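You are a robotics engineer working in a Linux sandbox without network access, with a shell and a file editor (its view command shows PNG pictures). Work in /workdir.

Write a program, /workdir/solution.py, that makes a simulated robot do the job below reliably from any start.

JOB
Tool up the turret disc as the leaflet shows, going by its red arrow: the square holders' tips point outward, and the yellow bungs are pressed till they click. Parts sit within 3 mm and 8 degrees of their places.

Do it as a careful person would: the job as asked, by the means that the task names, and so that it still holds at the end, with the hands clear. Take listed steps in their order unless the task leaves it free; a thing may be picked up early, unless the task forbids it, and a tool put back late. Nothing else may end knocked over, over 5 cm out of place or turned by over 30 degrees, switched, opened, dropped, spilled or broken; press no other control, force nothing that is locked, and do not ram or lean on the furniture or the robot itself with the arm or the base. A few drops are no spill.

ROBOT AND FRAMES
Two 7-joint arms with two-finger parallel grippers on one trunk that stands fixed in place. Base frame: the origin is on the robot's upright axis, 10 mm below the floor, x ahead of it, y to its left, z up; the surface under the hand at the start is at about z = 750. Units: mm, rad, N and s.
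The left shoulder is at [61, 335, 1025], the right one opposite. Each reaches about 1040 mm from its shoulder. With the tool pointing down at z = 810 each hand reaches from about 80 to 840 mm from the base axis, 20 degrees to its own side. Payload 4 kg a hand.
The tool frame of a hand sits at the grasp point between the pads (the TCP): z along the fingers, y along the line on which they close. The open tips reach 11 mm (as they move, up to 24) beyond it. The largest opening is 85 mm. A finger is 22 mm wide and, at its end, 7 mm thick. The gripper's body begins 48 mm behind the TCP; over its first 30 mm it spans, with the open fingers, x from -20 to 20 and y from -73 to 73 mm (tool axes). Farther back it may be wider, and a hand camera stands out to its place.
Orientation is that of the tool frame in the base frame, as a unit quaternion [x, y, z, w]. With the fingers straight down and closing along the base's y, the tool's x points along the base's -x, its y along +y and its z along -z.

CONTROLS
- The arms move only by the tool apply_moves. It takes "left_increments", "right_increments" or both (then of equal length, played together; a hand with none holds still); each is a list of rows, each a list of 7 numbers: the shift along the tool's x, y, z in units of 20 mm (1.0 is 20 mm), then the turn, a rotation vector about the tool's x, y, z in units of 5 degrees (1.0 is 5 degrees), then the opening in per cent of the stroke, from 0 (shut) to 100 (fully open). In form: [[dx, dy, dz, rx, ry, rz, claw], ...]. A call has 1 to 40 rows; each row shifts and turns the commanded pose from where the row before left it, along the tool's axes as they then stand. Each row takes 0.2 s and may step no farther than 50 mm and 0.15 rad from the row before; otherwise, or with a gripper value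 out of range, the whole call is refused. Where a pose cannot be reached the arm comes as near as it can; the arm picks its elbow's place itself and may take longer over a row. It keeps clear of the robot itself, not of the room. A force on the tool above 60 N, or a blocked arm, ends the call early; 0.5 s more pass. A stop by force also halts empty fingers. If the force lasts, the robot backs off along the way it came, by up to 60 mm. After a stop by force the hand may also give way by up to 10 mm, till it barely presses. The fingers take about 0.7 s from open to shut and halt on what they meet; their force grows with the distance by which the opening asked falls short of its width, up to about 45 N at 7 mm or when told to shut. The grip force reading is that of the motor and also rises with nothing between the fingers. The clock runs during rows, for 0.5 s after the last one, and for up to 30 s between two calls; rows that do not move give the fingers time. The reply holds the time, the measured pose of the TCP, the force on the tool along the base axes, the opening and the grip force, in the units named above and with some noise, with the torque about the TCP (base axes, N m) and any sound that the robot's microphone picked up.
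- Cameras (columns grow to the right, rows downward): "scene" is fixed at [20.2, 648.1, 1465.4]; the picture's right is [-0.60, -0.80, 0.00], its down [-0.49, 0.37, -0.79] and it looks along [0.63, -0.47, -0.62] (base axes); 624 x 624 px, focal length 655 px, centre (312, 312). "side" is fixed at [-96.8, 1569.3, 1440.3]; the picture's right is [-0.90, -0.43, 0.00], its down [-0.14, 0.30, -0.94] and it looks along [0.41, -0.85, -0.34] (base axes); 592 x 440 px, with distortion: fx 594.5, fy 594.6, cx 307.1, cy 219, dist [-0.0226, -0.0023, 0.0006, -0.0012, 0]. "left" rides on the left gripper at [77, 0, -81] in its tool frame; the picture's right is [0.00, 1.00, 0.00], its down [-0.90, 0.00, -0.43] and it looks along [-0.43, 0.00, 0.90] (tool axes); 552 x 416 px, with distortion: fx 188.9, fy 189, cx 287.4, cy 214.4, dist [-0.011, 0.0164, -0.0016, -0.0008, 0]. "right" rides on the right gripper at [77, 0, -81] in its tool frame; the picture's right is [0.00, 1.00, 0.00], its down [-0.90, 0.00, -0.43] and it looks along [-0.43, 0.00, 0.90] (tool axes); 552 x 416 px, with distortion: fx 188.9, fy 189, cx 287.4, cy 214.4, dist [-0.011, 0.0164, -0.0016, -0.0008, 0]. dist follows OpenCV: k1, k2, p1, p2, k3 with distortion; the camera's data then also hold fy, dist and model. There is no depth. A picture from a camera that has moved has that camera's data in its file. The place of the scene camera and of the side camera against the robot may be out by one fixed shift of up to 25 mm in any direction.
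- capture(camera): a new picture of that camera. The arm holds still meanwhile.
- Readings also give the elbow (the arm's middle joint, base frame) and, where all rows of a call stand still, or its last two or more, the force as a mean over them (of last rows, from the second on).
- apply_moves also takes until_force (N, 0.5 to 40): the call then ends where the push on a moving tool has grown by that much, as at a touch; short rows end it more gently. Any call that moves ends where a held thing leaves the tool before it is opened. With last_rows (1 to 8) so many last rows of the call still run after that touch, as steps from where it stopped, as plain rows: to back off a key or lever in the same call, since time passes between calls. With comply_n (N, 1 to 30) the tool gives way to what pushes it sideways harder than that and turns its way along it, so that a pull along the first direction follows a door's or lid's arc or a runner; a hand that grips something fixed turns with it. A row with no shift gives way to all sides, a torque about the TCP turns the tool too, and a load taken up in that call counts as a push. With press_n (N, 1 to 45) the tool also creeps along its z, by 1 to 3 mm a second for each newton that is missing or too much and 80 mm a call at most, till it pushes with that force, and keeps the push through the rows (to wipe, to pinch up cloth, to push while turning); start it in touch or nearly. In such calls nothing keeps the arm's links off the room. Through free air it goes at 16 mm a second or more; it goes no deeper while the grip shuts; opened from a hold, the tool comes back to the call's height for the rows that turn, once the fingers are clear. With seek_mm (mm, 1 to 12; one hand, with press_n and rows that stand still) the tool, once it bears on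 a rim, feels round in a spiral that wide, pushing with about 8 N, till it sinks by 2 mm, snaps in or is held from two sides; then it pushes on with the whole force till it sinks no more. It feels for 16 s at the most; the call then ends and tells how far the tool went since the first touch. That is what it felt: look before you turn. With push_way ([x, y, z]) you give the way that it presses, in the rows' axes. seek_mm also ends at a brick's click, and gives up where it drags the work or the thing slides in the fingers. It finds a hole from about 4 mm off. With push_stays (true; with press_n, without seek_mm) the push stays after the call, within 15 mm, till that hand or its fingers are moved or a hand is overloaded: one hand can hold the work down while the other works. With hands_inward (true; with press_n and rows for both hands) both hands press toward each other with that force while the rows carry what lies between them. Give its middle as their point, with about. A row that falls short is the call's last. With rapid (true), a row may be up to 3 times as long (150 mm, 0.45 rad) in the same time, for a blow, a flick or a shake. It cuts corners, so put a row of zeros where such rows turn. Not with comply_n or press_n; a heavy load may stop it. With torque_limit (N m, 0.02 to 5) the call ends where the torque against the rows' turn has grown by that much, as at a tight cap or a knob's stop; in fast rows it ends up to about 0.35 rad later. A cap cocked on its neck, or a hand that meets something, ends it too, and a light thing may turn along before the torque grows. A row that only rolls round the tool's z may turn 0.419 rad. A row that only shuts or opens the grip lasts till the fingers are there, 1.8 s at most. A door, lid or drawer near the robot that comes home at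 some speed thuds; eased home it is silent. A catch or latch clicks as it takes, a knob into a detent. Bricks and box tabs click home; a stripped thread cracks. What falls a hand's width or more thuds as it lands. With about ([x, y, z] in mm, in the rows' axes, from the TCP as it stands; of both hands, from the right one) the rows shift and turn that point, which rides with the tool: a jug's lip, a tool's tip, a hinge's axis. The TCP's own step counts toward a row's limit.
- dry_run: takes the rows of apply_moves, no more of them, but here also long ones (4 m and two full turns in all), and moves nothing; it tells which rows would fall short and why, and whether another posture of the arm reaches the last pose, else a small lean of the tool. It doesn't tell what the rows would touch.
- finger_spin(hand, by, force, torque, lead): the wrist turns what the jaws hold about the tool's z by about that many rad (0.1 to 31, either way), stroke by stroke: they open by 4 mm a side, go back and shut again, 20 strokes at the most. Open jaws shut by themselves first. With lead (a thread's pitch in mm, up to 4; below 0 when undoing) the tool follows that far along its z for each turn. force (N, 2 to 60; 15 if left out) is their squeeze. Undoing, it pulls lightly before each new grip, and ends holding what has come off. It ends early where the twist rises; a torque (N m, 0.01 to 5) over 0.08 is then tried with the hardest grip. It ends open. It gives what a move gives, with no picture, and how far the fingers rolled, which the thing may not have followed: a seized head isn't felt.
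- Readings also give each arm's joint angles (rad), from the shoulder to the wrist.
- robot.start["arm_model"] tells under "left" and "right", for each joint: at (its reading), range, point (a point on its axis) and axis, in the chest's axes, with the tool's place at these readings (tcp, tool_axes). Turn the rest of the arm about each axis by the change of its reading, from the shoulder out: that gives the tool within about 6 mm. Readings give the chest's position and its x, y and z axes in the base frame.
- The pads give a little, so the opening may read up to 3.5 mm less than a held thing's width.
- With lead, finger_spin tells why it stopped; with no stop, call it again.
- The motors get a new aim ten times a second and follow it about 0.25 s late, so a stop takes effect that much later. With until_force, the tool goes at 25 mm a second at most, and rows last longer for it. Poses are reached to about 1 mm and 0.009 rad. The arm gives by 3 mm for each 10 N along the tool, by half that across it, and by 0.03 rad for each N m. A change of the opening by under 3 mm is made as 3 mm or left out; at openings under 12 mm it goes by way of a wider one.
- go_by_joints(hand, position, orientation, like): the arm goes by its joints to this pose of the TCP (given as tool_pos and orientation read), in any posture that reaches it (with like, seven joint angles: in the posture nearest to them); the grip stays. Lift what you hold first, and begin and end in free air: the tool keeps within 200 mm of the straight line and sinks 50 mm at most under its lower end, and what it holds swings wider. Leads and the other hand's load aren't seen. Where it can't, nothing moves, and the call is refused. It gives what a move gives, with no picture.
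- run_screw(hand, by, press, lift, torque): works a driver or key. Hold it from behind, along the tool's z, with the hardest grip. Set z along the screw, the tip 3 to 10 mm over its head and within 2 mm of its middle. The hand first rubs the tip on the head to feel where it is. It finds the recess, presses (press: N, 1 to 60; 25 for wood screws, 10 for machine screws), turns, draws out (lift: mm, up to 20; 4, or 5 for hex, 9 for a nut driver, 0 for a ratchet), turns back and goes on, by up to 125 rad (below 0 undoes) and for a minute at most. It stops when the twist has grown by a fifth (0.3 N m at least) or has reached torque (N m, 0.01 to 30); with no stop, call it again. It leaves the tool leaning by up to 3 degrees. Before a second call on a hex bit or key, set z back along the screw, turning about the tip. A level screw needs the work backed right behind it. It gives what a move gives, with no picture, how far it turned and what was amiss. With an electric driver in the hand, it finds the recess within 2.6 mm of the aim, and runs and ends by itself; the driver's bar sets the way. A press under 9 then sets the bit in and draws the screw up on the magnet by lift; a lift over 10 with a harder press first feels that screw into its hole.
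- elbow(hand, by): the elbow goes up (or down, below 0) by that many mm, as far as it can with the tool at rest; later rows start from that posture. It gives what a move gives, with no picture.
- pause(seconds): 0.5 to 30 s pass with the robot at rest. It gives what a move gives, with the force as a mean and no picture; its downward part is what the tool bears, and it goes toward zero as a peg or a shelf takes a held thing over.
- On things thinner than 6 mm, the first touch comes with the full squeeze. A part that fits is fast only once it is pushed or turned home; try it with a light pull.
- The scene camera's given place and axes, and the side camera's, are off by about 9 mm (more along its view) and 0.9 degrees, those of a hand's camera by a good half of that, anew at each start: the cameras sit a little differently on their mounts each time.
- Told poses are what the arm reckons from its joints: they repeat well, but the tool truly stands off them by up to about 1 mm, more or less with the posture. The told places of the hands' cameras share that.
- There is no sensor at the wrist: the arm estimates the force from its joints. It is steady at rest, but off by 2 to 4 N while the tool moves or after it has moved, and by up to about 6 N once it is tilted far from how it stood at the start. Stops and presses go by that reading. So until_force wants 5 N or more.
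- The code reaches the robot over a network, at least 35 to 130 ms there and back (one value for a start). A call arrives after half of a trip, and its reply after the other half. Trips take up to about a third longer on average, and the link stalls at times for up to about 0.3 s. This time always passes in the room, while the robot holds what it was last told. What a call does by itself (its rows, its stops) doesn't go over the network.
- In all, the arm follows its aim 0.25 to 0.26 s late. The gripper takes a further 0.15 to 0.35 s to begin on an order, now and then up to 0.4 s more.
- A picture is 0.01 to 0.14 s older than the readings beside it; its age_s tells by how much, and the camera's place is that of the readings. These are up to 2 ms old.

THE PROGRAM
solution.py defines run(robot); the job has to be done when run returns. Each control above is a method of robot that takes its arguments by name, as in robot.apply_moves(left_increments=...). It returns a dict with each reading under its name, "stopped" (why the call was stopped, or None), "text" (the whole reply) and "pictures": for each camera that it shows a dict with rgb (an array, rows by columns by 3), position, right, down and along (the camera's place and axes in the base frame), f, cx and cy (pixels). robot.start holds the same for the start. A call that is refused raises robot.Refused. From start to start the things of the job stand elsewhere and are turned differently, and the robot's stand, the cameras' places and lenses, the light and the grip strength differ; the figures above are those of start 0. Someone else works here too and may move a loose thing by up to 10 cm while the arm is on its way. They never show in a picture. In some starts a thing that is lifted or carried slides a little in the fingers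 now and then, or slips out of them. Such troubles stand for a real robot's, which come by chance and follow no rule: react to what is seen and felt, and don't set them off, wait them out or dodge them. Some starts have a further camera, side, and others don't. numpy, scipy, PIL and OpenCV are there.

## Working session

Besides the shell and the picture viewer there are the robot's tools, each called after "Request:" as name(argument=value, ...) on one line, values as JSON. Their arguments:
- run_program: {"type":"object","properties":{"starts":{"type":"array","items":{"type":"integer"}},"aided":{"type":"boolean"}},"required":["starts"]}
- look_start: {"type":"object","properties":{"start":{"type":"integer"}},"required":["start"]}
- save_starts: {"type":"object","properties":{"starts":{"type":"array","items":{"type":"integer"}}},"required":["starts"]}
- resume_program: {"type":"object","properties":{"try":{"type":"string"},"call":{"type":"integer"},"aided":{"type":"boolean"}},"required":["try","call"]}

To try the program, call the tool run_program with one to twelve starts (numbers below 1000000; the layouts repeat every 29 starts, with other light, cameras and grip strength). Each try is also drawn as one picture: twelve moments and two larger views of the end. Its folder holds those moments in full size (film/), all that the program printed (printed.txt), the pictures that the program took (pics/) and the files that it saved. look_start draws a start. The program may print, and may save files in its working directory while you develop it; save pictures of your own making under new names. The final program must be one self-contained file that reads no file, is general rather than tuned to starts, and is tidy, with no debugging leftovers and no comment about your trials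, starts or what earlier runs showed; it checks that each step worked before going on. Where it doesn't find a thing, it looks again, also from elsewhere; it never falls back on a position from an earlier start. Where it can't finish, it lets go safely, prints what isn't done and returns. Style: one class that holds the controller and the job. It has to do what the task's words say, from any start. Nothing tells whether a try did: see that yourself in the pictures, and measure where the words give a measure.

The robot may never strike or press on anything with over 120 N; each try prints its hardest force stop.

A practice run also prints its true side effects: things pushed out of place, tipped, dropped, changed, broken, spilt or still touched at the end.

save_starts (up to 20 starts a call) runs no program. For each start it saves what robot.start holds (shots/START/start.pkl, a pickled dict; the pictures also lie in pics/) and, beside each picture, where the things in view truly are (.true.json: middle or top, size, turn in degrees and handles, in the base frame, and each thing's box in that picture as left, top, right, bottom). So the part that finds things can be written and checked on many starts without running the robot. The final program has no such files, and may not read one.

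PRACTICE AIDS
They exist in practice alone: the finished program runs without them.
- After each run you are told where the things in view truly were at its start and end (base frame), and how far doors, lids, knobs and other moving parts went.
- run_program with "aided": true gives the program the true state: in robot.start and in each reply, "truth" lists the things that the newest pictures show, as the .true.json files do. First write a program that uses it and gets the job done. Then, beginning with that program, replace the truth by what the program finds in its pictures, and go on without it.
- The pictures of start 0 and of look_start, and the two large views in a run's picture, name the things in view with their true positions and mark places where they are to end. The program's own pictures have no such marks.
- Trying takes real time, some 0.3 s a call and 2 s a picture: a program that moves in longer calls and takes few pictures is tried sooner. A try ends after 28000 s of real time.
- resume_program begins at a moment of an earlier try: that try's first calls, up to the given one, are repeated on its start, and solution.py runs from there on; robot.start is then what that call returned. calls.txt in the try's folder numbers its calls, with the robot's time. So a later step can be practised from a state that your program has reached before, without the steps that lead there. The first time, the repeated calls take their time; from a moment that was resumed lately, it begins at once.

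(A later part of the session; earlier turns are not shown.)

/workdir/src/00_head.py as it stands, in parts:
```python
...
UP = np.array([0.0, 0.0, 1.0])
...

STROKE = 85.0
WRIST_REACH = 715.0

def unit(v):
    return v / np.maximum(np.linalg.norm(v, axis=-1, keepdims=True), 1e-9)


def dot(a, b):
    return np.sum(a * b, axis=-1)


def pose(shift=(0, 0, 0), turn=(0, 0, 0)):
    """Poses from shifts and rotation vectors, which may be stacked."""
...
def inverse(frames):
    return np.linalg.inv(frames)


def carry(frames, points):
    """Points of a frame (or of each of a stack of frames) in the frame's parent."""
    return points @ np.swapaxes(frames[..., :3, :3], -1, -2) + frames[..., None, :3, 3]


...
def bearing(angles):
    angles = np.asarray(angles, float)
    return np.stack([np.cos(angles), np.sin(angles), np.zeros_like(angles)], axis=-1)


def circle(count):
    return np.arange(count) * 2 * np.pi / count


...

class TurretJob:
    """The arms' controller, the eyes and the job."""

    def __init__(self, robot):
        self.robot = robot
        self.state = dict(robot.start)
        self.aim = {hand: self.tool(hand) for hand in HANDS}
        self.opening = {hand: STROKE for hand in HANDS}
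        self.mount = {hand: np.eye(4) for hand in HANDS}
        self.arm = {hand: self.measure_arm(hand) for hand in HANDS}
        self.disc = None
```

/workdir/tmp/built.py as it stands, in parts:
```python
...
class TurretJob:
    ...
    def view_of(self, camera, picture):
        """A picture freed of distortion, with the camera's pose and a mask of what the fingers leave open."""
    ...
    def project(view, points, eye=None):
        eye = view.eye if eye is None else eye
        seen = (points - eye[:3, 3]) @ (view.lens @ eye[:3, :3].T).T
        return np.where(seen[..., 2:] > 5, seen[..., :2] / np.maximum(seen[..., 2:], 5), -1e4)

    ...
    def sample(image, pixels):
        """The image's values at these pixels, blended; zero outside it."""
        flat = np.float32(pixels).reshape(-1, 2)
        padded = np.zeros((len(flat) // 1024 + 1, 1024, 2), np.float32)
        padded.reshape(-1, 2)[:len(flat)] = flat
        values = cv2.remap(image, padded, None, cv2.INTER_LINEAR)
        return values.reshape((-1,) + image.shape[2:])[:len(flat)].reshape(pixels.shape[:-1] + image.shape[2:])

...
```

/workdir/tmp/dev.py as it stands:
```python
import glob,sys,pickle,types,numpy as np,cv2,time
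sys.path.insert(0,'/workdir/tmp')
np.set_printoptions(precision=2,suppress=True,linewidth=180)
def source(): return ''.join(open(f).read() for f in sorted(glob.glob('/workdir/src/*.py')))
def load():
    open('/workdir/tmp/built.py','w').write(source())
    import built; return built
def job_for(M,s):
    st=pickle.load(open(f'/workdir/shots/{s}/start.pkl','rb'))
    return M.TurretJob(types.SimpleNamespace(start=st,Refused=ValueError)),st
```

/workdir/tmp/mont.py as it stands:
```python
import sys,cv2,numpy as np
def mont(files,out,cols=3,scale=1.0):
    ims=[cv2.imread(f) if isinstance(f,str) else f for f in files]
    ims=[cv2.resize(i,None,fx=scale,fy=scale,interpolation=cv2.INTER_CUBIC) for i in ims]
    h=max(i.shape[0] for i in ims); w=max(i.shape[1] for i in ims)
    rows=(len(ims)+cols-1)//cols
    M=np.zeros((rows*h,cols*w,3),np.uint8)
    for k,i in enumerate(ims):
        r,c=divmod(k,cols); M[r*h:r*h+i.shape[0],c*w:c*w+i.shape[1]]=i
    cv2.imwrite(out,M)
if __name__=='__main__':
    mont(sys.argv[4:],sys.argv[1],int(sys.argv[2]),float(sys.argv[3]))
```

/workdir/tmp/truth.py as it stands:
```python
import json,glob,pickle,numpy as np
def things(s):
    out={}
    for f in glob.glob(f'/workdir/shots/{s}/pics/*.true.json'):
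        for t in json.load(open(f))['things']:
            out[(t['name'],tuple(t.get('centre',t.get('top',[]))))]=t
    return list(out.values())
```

View /workdir/tmp/a.png

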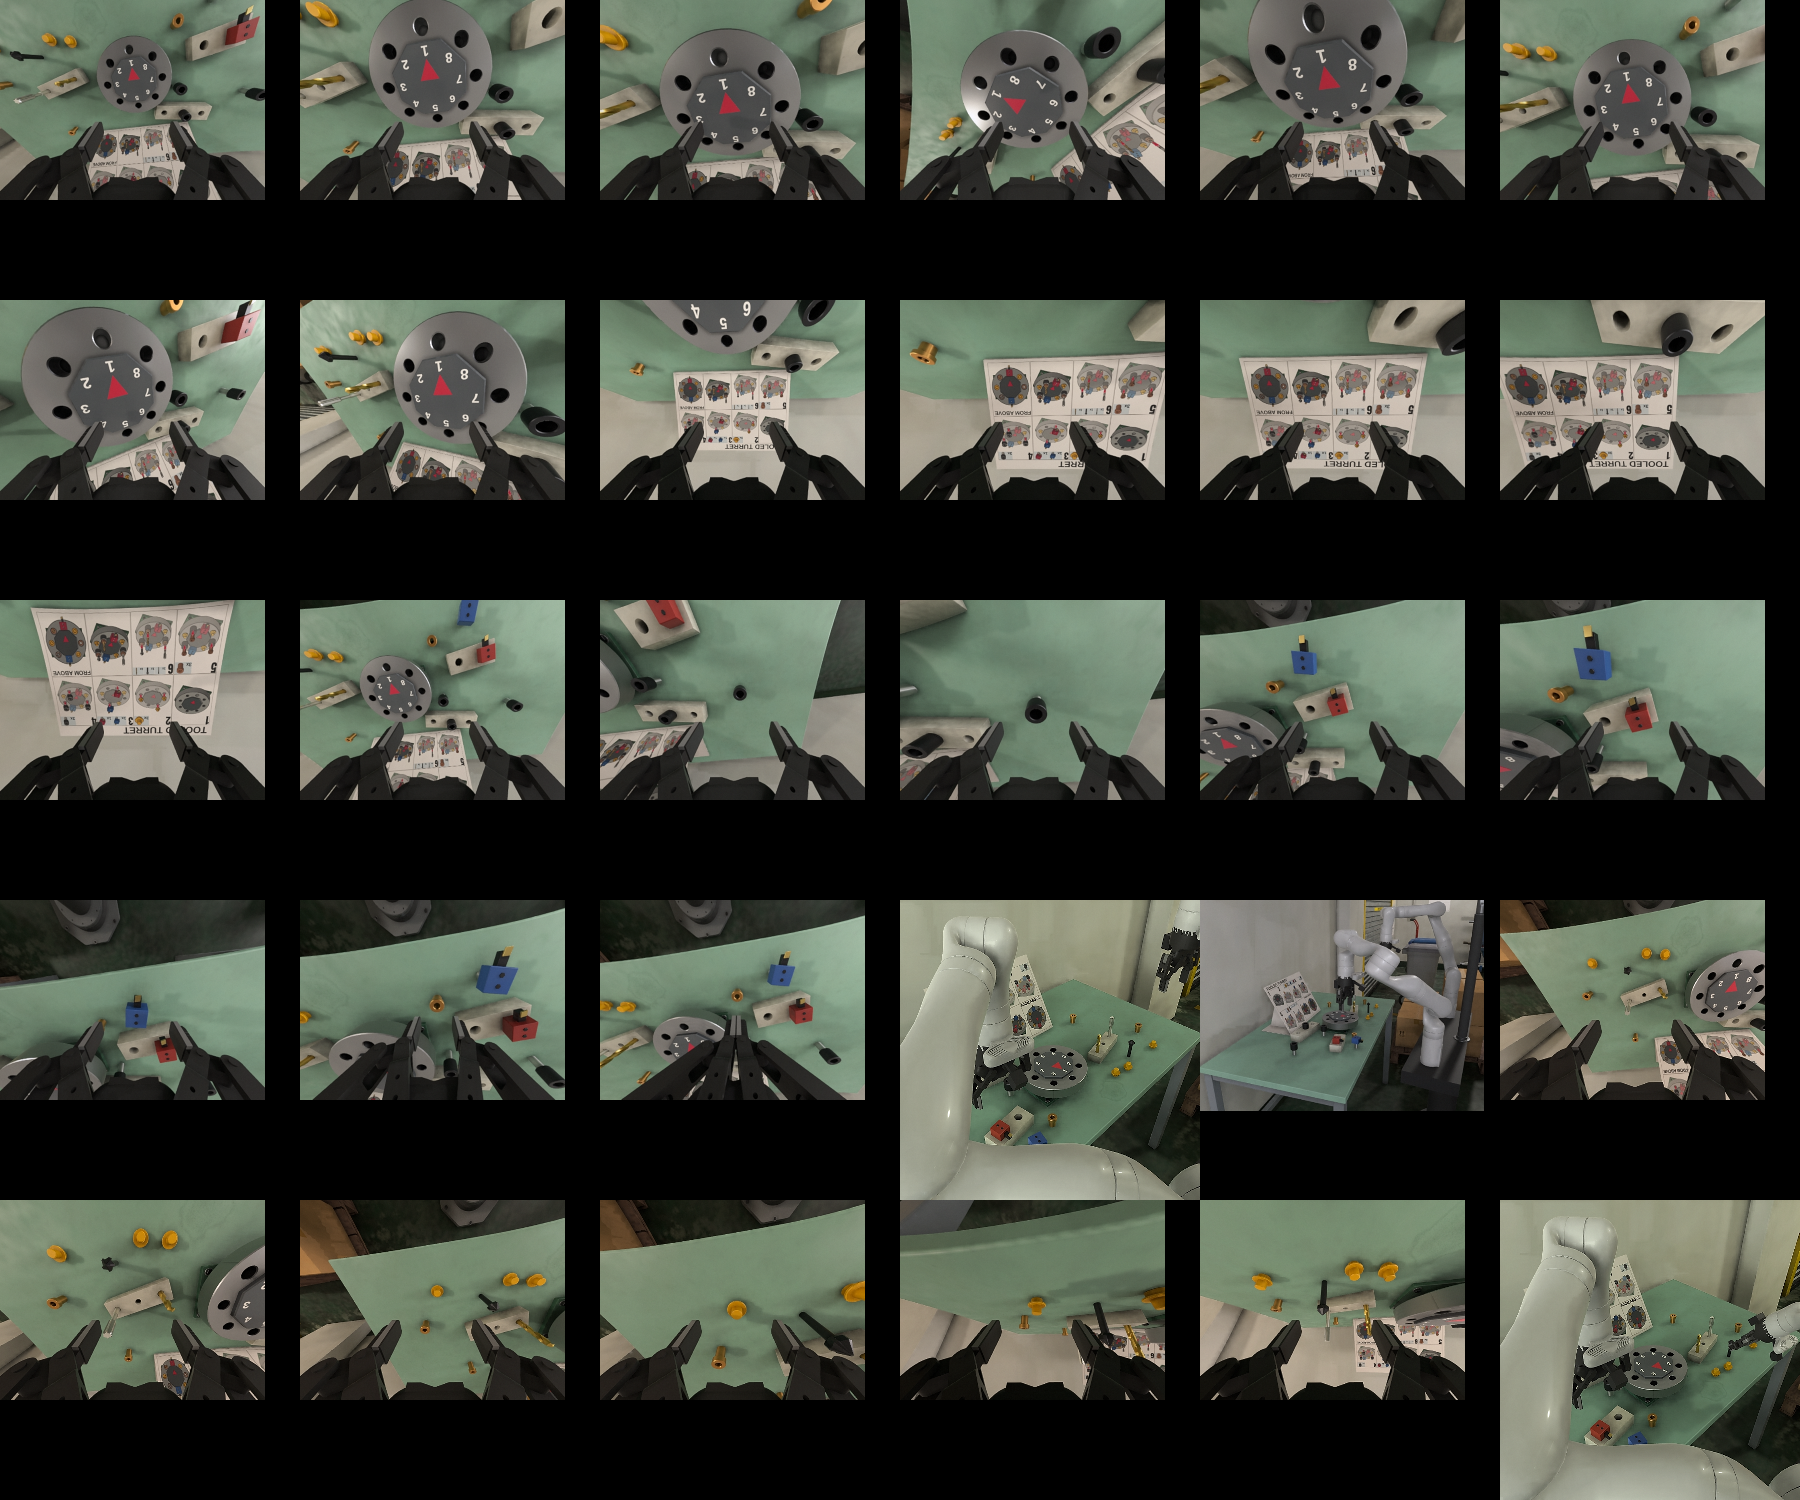

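```bash
cd /workdir && python - <<'E'
s=open('src/00_head.py').read()
i=s.index('class TurretJob')
open('src/00_head.py','w').write(s[:i])
open('src/08_class.py','w').write(s[i:])
E
cat > src/04_shapes.py <<'E'
def solid(colour, lower, upper):
    """A convex piece between two rings of corners that run anticlockwise."""
    rings = np.array([lower, upper], float)
    along = np.roll(rings, -1, axis=1) - rings
    cap = unit(np.cross(along[0, 0], along[0, 1]))
    normals = np.vstack([unit(np.cross(along[0], rings[1] - rings[0])), -cap, cap])
    return Record(colour=COLOURS.index(colour), rings=rings, normals=normals,
                  offsets=dot(normals, np.vstack([rings[0], rings[:, 0]])))


def turned(colour, low, high, radius, top=None, sides=24):
    ring = bearing(circle(sides))
    return solid(colour, radius * ring + low * UP, (top or radius) * ring + high * UP)


def box(colour, low, high, length, width, middle=0.0):
    ring = np.array([[1, 1, 0], [-1, 1, 0], [-1, -1, 0], [1, -1, 0]]) * [length / 2, width / 2, 0] + [middle, 0, 0]
    return solid(colour, ring + low * UP, ring + high * UP)


def shape(*pieces):
    """A thing's shape, with points along its edges and over its skin. The first piece is its main one."""
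    corners = np.concatenate([piece.rings.reshape(-1, 3) for piece in pieces])
    size = np.linalg.norm(np.ptp(corners, axis=0))
    edges, skin = [], []
    for number, piece in enumerate(pieces):
        (lower, upper), count = piece.rings, len(piece.rings[0])
        for k in range(count):
            after = (k + 1) % count
            for start, end, faces in ((lower[k], lower[after], (k, count)), (upper[k], upper[after], (k, count + 1)),
                                      (lower[after], upper[after], (k, after))):
                length = np.linalg.norm(end - start)
                steps = int(length / max(2.5, size / 40)) + 1
                edges += [[*(start + (end - start) * (step + 0.5) / steps), *unit(end - start),
                           *piece.normals[list(faces)].ravel(), length / steps, number] for step in range(steps)]
            middles = piece.rings.mean(axis=1)
            for a, b, c, d in ((lower[k], lower[after], upper[k], upper[after]),
                               (lower[k], lower[after], middles[0], middles[0]),
                               (upper[k], upper[after], middles[1], middles[1])):
                across = np.linspace(0, 1, int(np.linalg.norm(b - a) / 3) + 2)[:, None]
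                onward = np.linspace(0, 1, int(np.linalg.norm(c - a) / 3) + 2)[:, None, None]
                skin.append(((a + across * (b - a)) * (1 - onward) + (c + across * (d - c)) * onward).reshape(-1, 3))
    skin = np.concatenate(skin)
    skin = skin[np.unique((skin // 2.5).astype(int), axis=0, return_index=True)[1]]
    return Record(pieces=pieces, corners=corners, size=size, edges=np.array(edges), skin=skin, tables={},
                  core=pieces[0].rings.mean(axis=(0, 1)), height=corners[:, 2].max())


def entries(pieces, eye, points):
    """For each piece, where the rays from the eye enter it, as shares of the way to the points."""
    shares = []
    for piece in pieces:
        rates = (points - eye) @ piece.normals.T
        ways = (piece.offsets - piece.normals @ eye) / np.where(np.abs(rates) < 1e-9, 1e-9, rates)
        enter = np.where(rates <= -1e-9, ways, 0).max(axis=-1)
        shares.append(np.where(enter < np.where(rates > -1e-9, ways, np.inf).min(axis=-1), enter, np.inf))
    return np.array(shares)


def outline(form, eye):
    """The edges at which a shape's colour ends as seen from the eye, all in the shape's frame."""
    edges = form.edges
    sights = eye - edges[:, :3]
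    edges = edges[(dot(edges[:, 6:9], sights) > 0) != (dot(edges[:, 9:12], sights) > 0)]
    points, tangents = edges[:, :3], edges[:, 3:6]
    outward = np.cross(tangents, unit(eye - points))
    lengths = edges[:, 12] * np.linalg.norm(outward, axis=1)
    outward = unit(outward) * np.sign(dot(outward, edges[:, 6:9] + edges[:, 9:12]))[:, None]
    colours = np.array([piece.colour for piece in form.pieces])
    inside, outside = (entries(form.pieces, eye, points + gap * outward) for gap in (-0.3, 0.8))
    own = edges[:, 13].astype(int)
    beyond = np.where(np.isfinite(outside.min(axis=0)), colours[outside.argmin(axis=0)], -1)
    keep = (inside.argmin(axis=0) == own) & np.isfinite(inside.min(axis=0)) & (beyond != colours[own])
    return Record(points=points[keep], tangents=tangents[keep], outward=outward[keep], lengths=lengths[keep],
                  colours=colours[own][keep], beyond=beyond[keep])


def square_holder(colour):
    return shape(box(colour, 26, 56, 36, 36), turned("steel", 0, 26, 9.8), box("black", 35, 47, 18, 12, 27),
                 box("gold", 41, 48, 9, 11, 36.5))


SHAPES = {
    "bung": shape(turned("yellow", 10, 13, 15), turned("yellow", 0, 10, 9.75), turned("yellow", 13, 27, 7.8)),
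    "blue holder": square_holder("blue"),
    "red holder": square_holder("red"),
    "round holder": shape(turned("black", 26, 60, 18), turned("steel", 0, 26, 9.8)),
    "sleeve": shape(turned("bronze", 0, 24, 9.8), turned("bronze", 24, 34, 13.3), turned("black", -0.05, 34.05, 6)),
    "drill": shape(turned("gold", 0, 96, 5.75), turned("gold", 96, 100, 5.75, 0.5)),
    "countersink": shape(turned("black", 55, 63, 11.2), turned("black", 0, 55, 5.75),
                         turned("black", 63, 74, 11.2, 0.5)),
    "reamer": shape(turned("steel", 76, 110, 7.8), turned("steel", 0, 76, 5.5)),
    "drill block": shape(box("white", 0, 30, 159, 50)),
    "short block": shape(box("white", 0, 38, 132, 60)),
    "long block": shape(box("white", 0, 38, 202, 60)),
}


E
python - <<'E'
s=open('/workdir/src/00_head.py').read()
s=s.replace('STROKE = 85.0\n','COLOURS = ("bench", "white", "steel", "black", "yellow", "bronze", "gold", "red", "blue")\n\nSTROKE = 85.0\n')
open('/workdir/src/00_head.py','w').write(s)
E
cat >> tmp/dev.py <<'E'
import re,os,json
from truth import things
NAMES={'roughing holder':'red holder','finishing holder':'blue holder','round holder':'round holder','reducing sleeve':'sleeve','coated drill':'drill','countersink':'countersink','reamer':'reamer','station bung':'bung','drill block':'drill block','short nylon block':'short block','long nylon block':'long block','turret leaflet':'leaflet'}
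def surveys():
    out={}
    for d in sorted(glob.glob('/workdir/runs/00[89]_start*')): out[int(d.split('start')[1])]=d
    return out
def rgb(f): return cv2.imread(f)[...,::-1]
def dataset(M,d,upto=None):
    """job with calibration, and the views of a logged run"""
    L=pickle.load(open(d+'/log.pkl','rb'))
    st=L[0][2]
    for c,p in st['pictures'].items(): p['rgb']=rgb(f'{d}/pics/000_{c}.png')
    job=M.TurretJob(types.SimpleNamespace(start=st,Refused=ValueError))
    job.discs={}
    for line in open(d+'/printed.txt'):
        if line.startswith('cal '):
            v=[float(x) for x in re.findall(r'-?\d+\.?\d*(?:e-?\d+)?',line)]
            h=line.split()[1]; job.mount[h]=M.pose(v[5:8],v[8:11]); job.discs[h]=M.pose(v[1:4],[0,0,v[4]])
            if job.disc is None: job.disc=job.discs[h]
    files=sorted(glob.glob(d+'/pics/*.png'),key=lambda f:int(os.path.basename(f).split('_')[0]))
    files=[f for f in files if not os.path.basename(f).startswith('000')]
    views=[];k=0
    for n,(name,kw,r) in enumerate(L[1:upto],1):
        if isinstance(r,tuple): continue
        if name=='capture':
            c=kw['camera']; p=dict(r['pictures'][c]); f=files[k]; k+=1
            assert c in f,(f,c)
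            p['rgb']=rgb(f); v=job.view_of(c,p); v.file=f; v.call=n; views.append(v)
        else: job.state.update(r)
    return job,views
def true_things(M,s,bench=None):
    out=[]
    for t in things(s%29 if s>39 else s):
        k=NAMES.get(t['name'])
        if k is None or k not in M.SHAPES or 'centre' not in t: continue
        c=np.array(t['centre']); yaw=np.radians(t['yaw']); h=M.SHAPES[k].height
        if 'block' in k and abs(t['size'][2]-h)>2 or t['tilt']>5: 
            out.append((k,None,t)); continue
        P=M.pose([c[0],c[1],t['foot_top_z'][0]],[0,0,yaw])
        if k in('red holder','blue holder'): P=P@M.pose([-11.5,0,0])
        out.append((k,P,t))
    return out
def draw(M,job,v,items,scale=1,centre=None,r=60,colour=(255,0,255)):
    im=np.uint8(v.rgb[...,::-1]); o=np.zeros(2)
    if centre is not None:
        c=job.project(v,np.array(centre)).round().astype(int); o=c-r
        im=cv2.warpAffine(im,np.float32([[1,0,-o[0]],[0,1,-o[1]]]),(2*r,2*r))
    im=cv2.resize(im,None,fx=scale,fy=scale,interpolation=cv2.INTER_CUBIC)
    for k,P in items:
        e=M.outline(M.SHAPES[k],M.carry(M.inverse(P),v.eye[None,:3,3])[0])
        for p in (job.project(v,M.carry(P,e.points))-o+0.5)*scale-0.5:
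            if np.abs(p).max()<5000: cv2.circle(im,(int(round(p[0])),int(round(p[1]))),1 if scale>1.5 else 0,colour,-1)
    return im
E
cat > tmp/t2.py <<'E'
import dev,numpy as np,sys,time
from mont import mont
t=time.time(); M=dev.load(); print(time.time()-t,{k:(len(f.skin),len(f.edges)) for k,f in M.SHAPES.items()})
ims=[]
S=dev.surveys()
data=[(s,)+dev.dataset(M,S[s]) for s in (3,18,19)]
for kind in sys.argv[1].split(','):
    c=[]
    for s,job,views in data:
        for k,P,t in dev.true_things(M,s):
            if k!=kind or P is None: continue
            core=M.carry(P,np.array([[0,0,M.SHAPES[k].height/2]]))[0]
            for v in views:
                d=core-v.eye[:3,3]; px=job.project(v,core)
                if job.sample(v.open,px[None]+[[0,0],[25,25],[-25,25],[25,-25],[-25,-25]]).all():
                    c.append((np.linalg.norm(d)/(0.4+np.hypot(d[0],d[1])/np.linalg.norm(d)),s,job,v,k,P,core))
    c.sort(key=lambda x:x[0])
    for _,s,job,v,k,P,core in c[:5]: ims.append(dev.draw(M,job,v,[(k,P)],3,core,56))
mont(ims,'/workdir/tmp/a.png',5,1)
E
cd tmp && python t2.py "bung,red holder,blue holder,round holder,sleeve"
```

```text
0.6417438983917236 {'bung': (480, 552), 'blue holder': (1399, 652), 'red holder': (1399, 652), 'round holder': (1028, 792), 'sleeve': (740, 936), 'drill': (440, 1080), 'countersink': (496, 1032), 'reamer': (632, 1080), 'drill block': (4034, 232), 'short block': (4176, 256), 'long block': (5960, 232)}
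```

View /workdir/tmp/a.png

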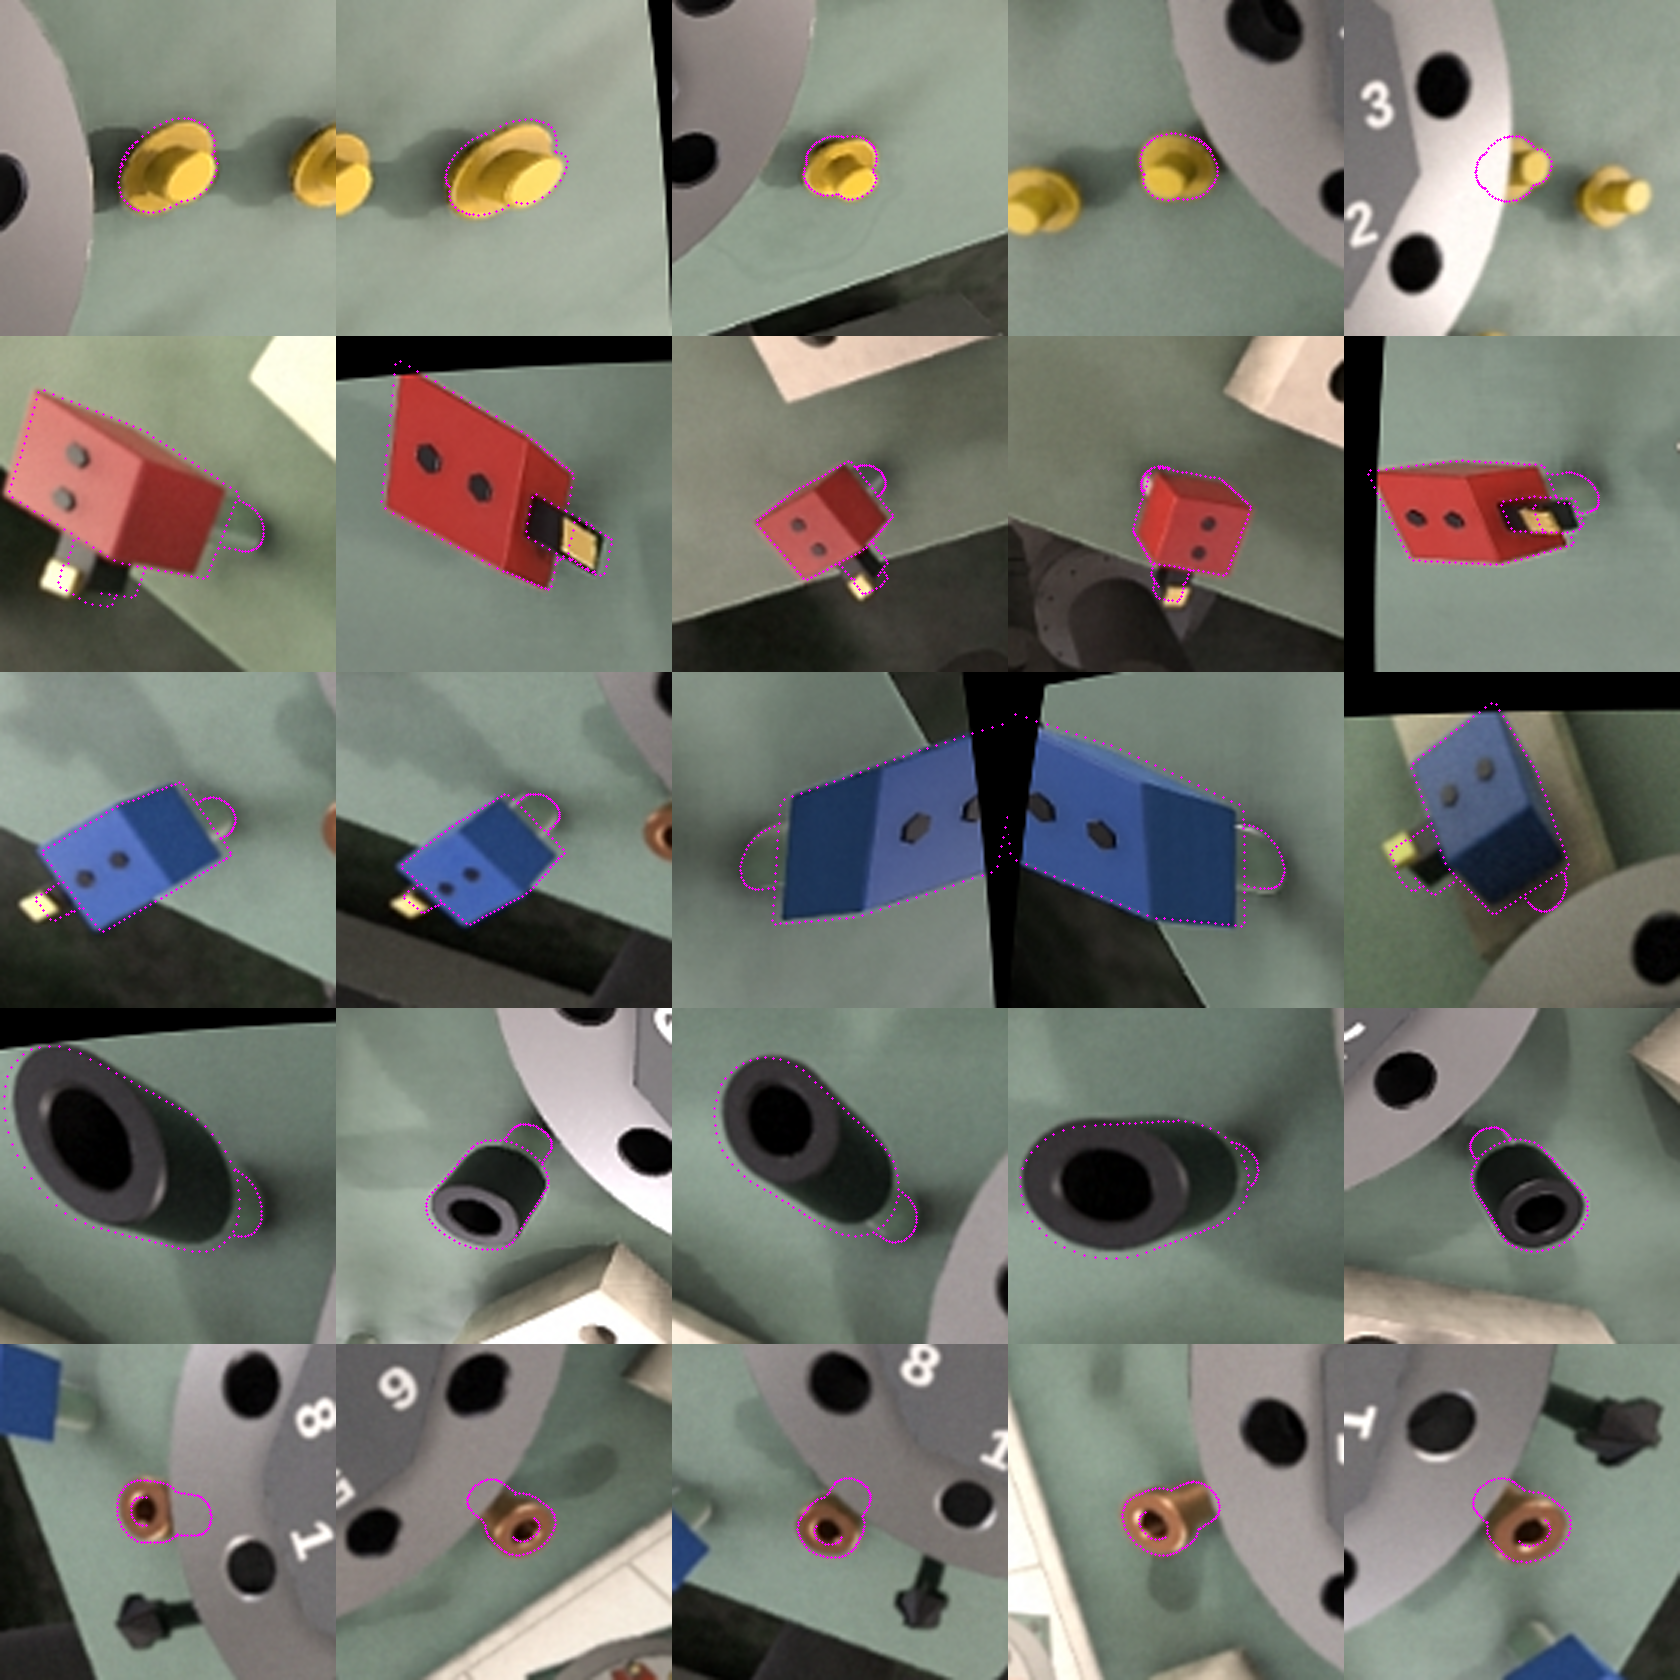

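```bash
cd /workdir/tmp && sed -i 's/for s in (3,18,19)/for s in (3,18,19,28)/' t2.py && python t2.py "drill,countersink,reamer" >/dev/null
```

```text
(no output)
```

View /workdir/tmp/a.png

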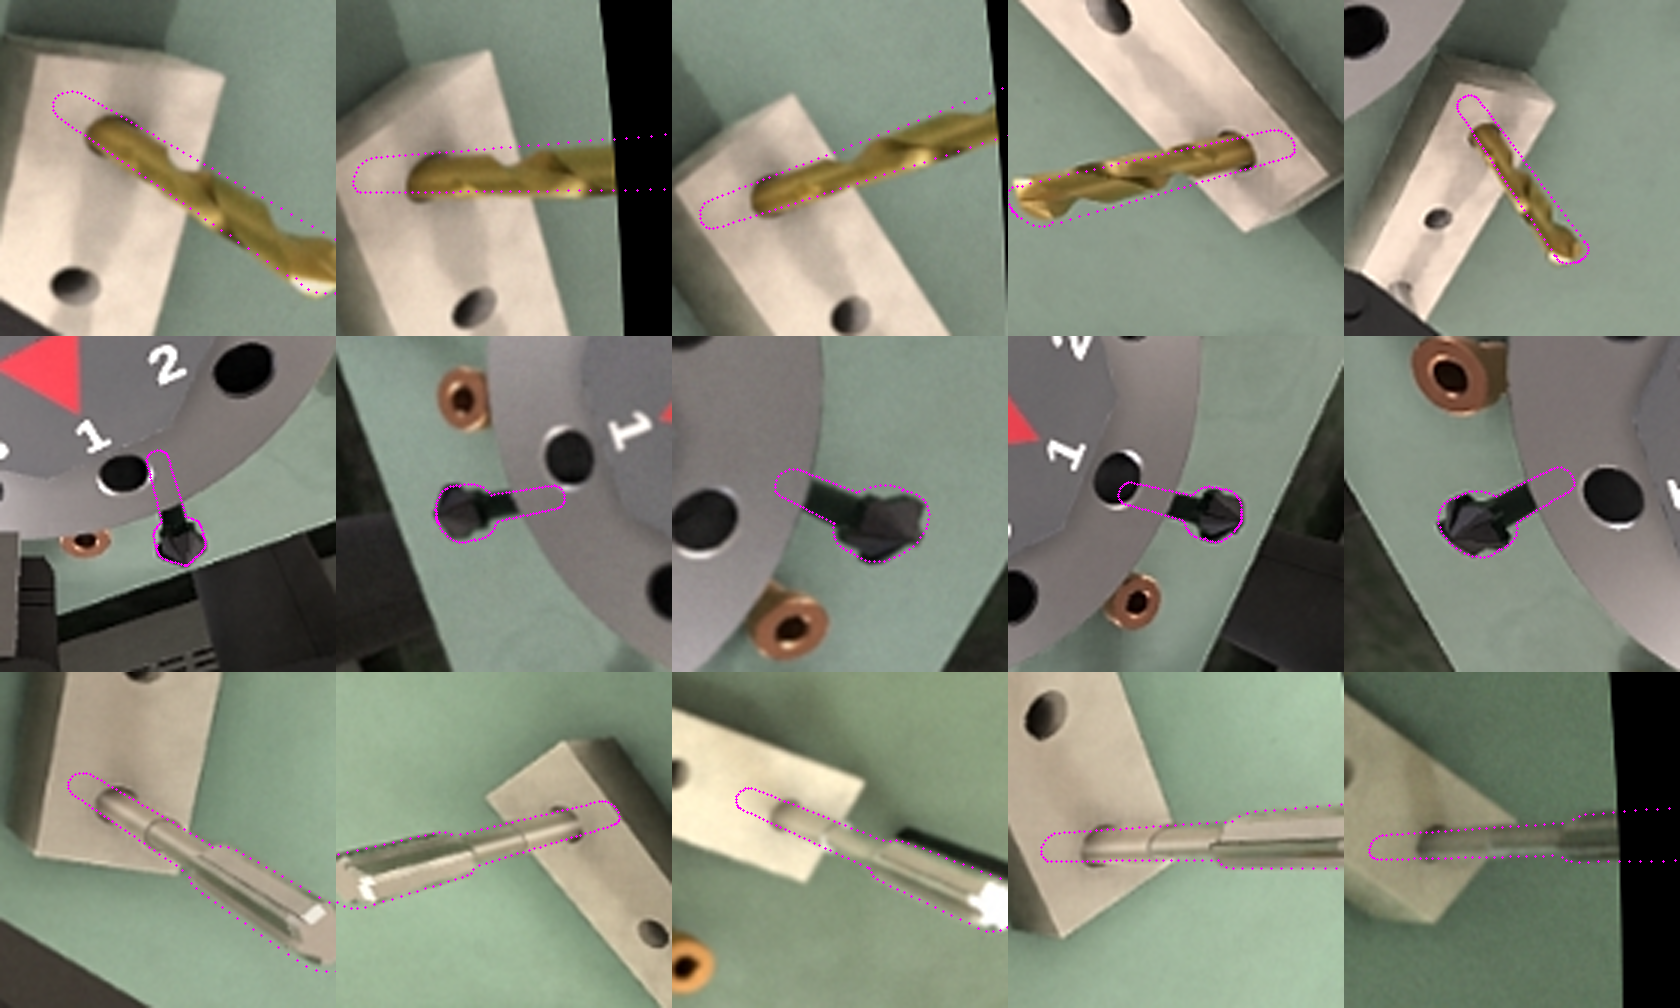

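```bash
cd /workdir && python - <<'E'
s=open('src/04_shapes.py').read()
s=s.replace('''box(colour, 26, 56, 36, 36), turned("steel", 0, 26, 9.8), box("black", 35, 47, 18, 12, 27),
                 box("gold", 41, 48, 9, 11, 36.5))''','''box(colour, 28, 56, 36, 36), turned("steel", 0, 28, 9.8), box("black", 39, 52, 22, 11, 29),
                 box("gold", 52, 54, 10, 9, 36))''')
s=s.replace('turned("black", 26, 60, 18), turned("steel", 0, 26, 9.8)','turned("black", 28, 59.5, 17.5), turned("steel", 0, 28, 9.8)')
s=s.replace('turned("black", -0.05, 34.05, 6)),','\n                    turned("black", 34, 34.05, 6), turned("black", -0.05, 0, 6)),')
open('src/04_shapes.py','w').write(s)
E
cat > tmp/t3.py <<'E'
import dev,numpy as np,cv2,pickle,collections
M=dev.load()
out=collections.defaultdict(list)
DISC=[M.turned('steel',-66,0,107)]
for s,d in dev.surveys().items():
    job,views=dev.dataset(M,d)
    T=[(k,P) for k,P,t in dev.true_things(M,s) if P is not None]
    g=np.stack(np.meshgrid(np.arange(-200,201,15.),np.arange(-500,501,15.),[-66.]),-1).reshape(-1,3)
    for v in views:
        lg=np.log(cv2.GaussianBlur(v.rgb,(0,0),0.7)+6)
        F=np.dstack([lg[...,0]-lg[...,1],lg[...,2]-lg[...,1],lg.mean(2)])
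        px=job.project(v,M.carry(job.disc,g)); f=job.sample(F,px)[job.sample(v.open,px)>0]
        f=f[(f[:,0]<-0.08)&(f[:,1]<0.05)&(f[:,2]>np.percentile(f[:,2],25))]
        b=np.median(f,0); out['ref'].append(b[None]); out['bench'].append(f[::20]-b)
        F=F-b
        for k,P in T:
            eye=M.carry(M.inverse(P),v.eye[None,:3,3])[0]
            if np.linalg.norm(eye)>420: continue
            e=M.outline(M.SHAPES[k],eye)
            for tag,off in (('in',-2.5),('out',3)):
                pts=M.carry(P,e.points+off*e.outward); px=job.project(v,pts)
                ok=job.sample(v.open,px)>0
                ok&=M.entries(DISC,M.carry(M.inverse(job.disc),v.eye[None,:3,3])[0],M.carry(M.inverse(job.disc),pts))[0]>1
                for k2,P2 in T:
                    if P2 is not P and ok.any(): ok&=M.entries(M.SHAPES[k2].pieces[:2],M.carry(M.inverse(P2),v.eye[None,:3,3])[0],M.carry(M.inverse(P2),pts)).min(0)>0.97
                f=job.sample(F,px)
                if tag=='out': out['out'].append(f[ok&(e.beyond<0)][::4]); continue
                for c in set(e.colours): out[(M.COLOURS[c],k.split()[-1] if M.COLOURS[c] not in('black',) else k)].append(f[ok&(e.colours==c)][::2])
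out={k:np.concatenate(v) for k,v in out.items()}
pickle.dump(out,open('col.pkl','wb'))
for k,f in sorted(out.items(),key=lambda x:str(x[0])):
    q=np.percentile(f,[5,25,50,75,95],axis=0); print(str(k).ljust(30),str(len(f)).ljust(6),'u',q[:,0],'v',q[:,1],'l',q[:,2])
E
cd tmp && time python t3.py
```

```text
('black', 'blue holder')       1747   u [nan nan nan nan nan] v [nan nan nan nan nan] l [nan nan nan nan nan]
('black', 'countersink')       5149   u [-0.09 -0.04  0.    0.06  0.16] v [-0.1  -0.04 -0.    0.03  0.1 ] l [-1.7  -1.33 -1.04 -0.7  -0.28]
('black', 'red holder')        1291   u [nan nan nan nan nan] v [nan nan nan nan nan] l [nan nan nan nan nan]
('black', 'round holder')      13227  u [nan nan nan nan nan] v [nan nan nan nan nan] l [nan nan nan nan nan]
('black', 'sleeve')            6194   u [nan nan nan nan nan] v [nan nan nan nan nan] l [nan nan nan nan nan]
('blue', 'holder')             5889   u [nan nan nan nan nan] v [nan nan nan nan nan] l [nan nan nan nan nan]
('bronze', 'sleeve')           17567  u [nan nan nan nan nan] v [nan nan nan nan nan] l [nan nan nan nan nan]
('gold', 'drill')              6562   u [nan nan nan nan nan] v [nan nan nan nan nan] l [nan nan nan nan nan]
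('gold', 'holder')             2343   u [nan nan nan nan nan] v [nan nan nan nan nan] l [nan nan nan nan nan]
('red', 'holder')              4220   u [nan nan nan nan nan] v [nan nan nan nan nan] l [nan nan nan nan nan]
('steel', 'holder')            5873   u [nan nan nan nan nan] v [nan nan nan nan nan] l [nan nan nan nan nan]
('steel', 'reamer')            3899   u [0.09 0.14 0.18 0.21 0.26] v [-0.02  0.01  0.02  0.06  0.13] l [-0.31 -0.13 -0.02  0.11  0.43]
('white', 'block')             14818  u [nan nan nan nan nan] v [nan nan nan nan nan] l [nan nan nan nan nan]
('yellow', 'bung')             12710  u [nan nan nan nan nan] v [nan nan nan nan nan] l [nan nan nan nan nan]
bench                          9178   u [-0.03 -0.01  0.    0.02  0.05] v [-0.03 -0.01  0.    0.01  0.04] l [-0.21 -0.08  0.    0.07  0.19]
out                            45650  u [nan nan nan nan nan] v [nan nan nan nan nan] l [nan nan nan nan nan]
ref                            403    u [nan nan nan nan nan] v [nan nan nan nan nan] l [nan nan nan nan nan]
numpy/_core/fromnumeric.py:3860: RuntimeWarning: Mean of empty slice.
  return _methods._mean(a, axis=axis, dtype=dtype,
numpy/_core/_methods.py:136: RuntimeWarning: invalid value encountered in divide
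  ret = um.true_divide(

real	0m21.701s
user	0m21.537s
sys	0m0.753s
```

```bash
cd /workdir/tmp && python - <<'E'
import pickle,numpy as np,cv2
np.set_printoptions(precision=2,suppress=True,linewidth=180)
out=pickle.load(open('col.pkl','rb'))
print(np.isnan(out['ref'][:,0]).sum())
for k,f in sorted(out.items(),key=lambda x:str(x[0])):
    q=np.nanpercentile(f,[5,25,50,75,95],axis=0); print(str(k).ljust(28),'u',q[:,0],'v',q[:,1],'l',q[:,2])
im=np.full((700,1400,3),255,np.uint8)
col={'black':(0,0,0),'blue':(255,0,0),'bronze':(0,80,200),'gold':(0,140,140),'red':(0,0,255),'steel':(200,0,200),'white':(200,200,0),'yellow':(0,220,255)}
rng=np.random.default_rng(0)
for rep in range(10):
  for k,f in out.items():
    if k=='ref' or k[1]=='holder' and k[0] in('gold','steel'): continue
    c=col[k[0]] if isinstance(k,tuple) else ((0,200,0) if k=='out' else None)
    if c is None: continue
    f=f[~np.isnan(f[:,0])]; f=f[rng.integers(len(f),size=200)]
    for u,v,l in f:
        cv2.circle(im,(int(250+u*250),int(250-v*250)),1,c,-1); cv2.circle(im,(int(950+u*250),int(200-l*200)),1,c,-1)
cv2.imwrite('a.png',im)
E
```

```text
6
('black', 'blue holder')     u [-0.17  0.01  0.08  0.18  0.31] v [-0.33 -0.07  0.03  0.24  0.53] l [-1.63 -1.2  -0.74 -0.19  0.14]
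('black', 'countersink')     u [-0.09 -0.04  0.    0.06  0.16] v [-0.1  -0.04 -0.    0.03  0.1 ] l [-1.7  -1.33 -1.04 -0.7  -0.28]
('black', 'red holder')      u [-0.    0.06  0.2   0.34  0.78] v [-0.29 -0.09  0.    0.07  0.15] l [-1.65 -1.25 -0.73 -0.14  0.25]
('black', 'round holder')    u [-0.06  0.02  0.15  0.2   0.25] v [-0.07 -0.01  0.06  0.1   0.16] l [-1.44 -1.09 -0.9  -0.69 -0.3 ]
('black', 'sleeve')          u [0.37 0.5  0.58 0.67 0.84] v [-0.89 -0.64 -0.5  -0.38 -0.22] l [-2.19 -1.85 -1.56 -1.28 -0.77]
('blue', 'holder')           u [-0.3  -0.18 -0.1  -0.02  0.09] v [0.21 0.37 0.47 0.55 0.66] l [-0.85 -0.59 -0.38 -0.19  0.1 ]
('bronze', 'sleeve')         u [0.19 0.29 0.38 0.45 0.52] v [-0.46 -0.33 -0.26 -0.2  -0.1 ] l [-1.04 -0.7  -0.39 -0.2   0.17]
('gold', 'drill')            u [0.18 0.24 0.29 0.33 0.39] v [-0.69 -0.48 -0.33 -0.18  0.02] l [-0.63 -0.41 -0.23 -0.02  0.32]
('gold', 'holder')           u [0.11 0.18 0.26 0.32 0.4 ] v [-0.53 -0.38 -0.26 -0.16  0.07] l [-0.41 -0.11  0.11  0.31  0.58]
('red', 'holder')            u [0.38 0.63 0.85 1.03 1.24] v [-0.33 -0.13 -0.03  0.05  0.2 ] l [-1.06 -0.69 -0.46 -0.29  0.14]
('steel', 'holder')          u [-0.04  0.    0.04  0.12  0.24] v [-0.08 -0.03  0.    0.04  0.11] l [-0.79 -0.56 -0.4  -0.17  0.19]
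('steel', 'reamer')          u [0.09 0.14 0.18 0.21 0.26] v [-0.02  0.01  0.02  0.06  0.13] l [-0.31 -0.13 -0.02  0.11  0.43]
('white', 'block')           u [0.08 0.13 0.17 0.2  0.24] v [-0.06 -0.01  0.02  0.04  0.1 ] l [-0.86 -0.29  0.05  0.28  0.51]
('yellow', 'bung')           u [0.24 0.3  0.34 0.4  0.48] v [-1.36 -0.94 -0.69 -0.48 -0.24] l [-0.68 -0.36 -0.16  0.01  0.23]
bench                        u [-0.03 -0.01  0.    0.02  0.05] v [-0.03 -0.01  0.    0.01  0.04] l [-0.21 -0.08  0.    0.07  0.19]
out                          u [-0.02  0.    0.03  0.09  0.23] v [-0.09 -0.02 -0.    0.02  0.08] l [-0.79 -0.4  -0.18 -0.01  0.25]
ref                          u [-0.28 -0.2  -0.16 -0.13 -0.09] v [-0.28 -0.2  -0.16 -0.1  -0.05] l [4.59 4.74 4.86 4.96 5.11]
```

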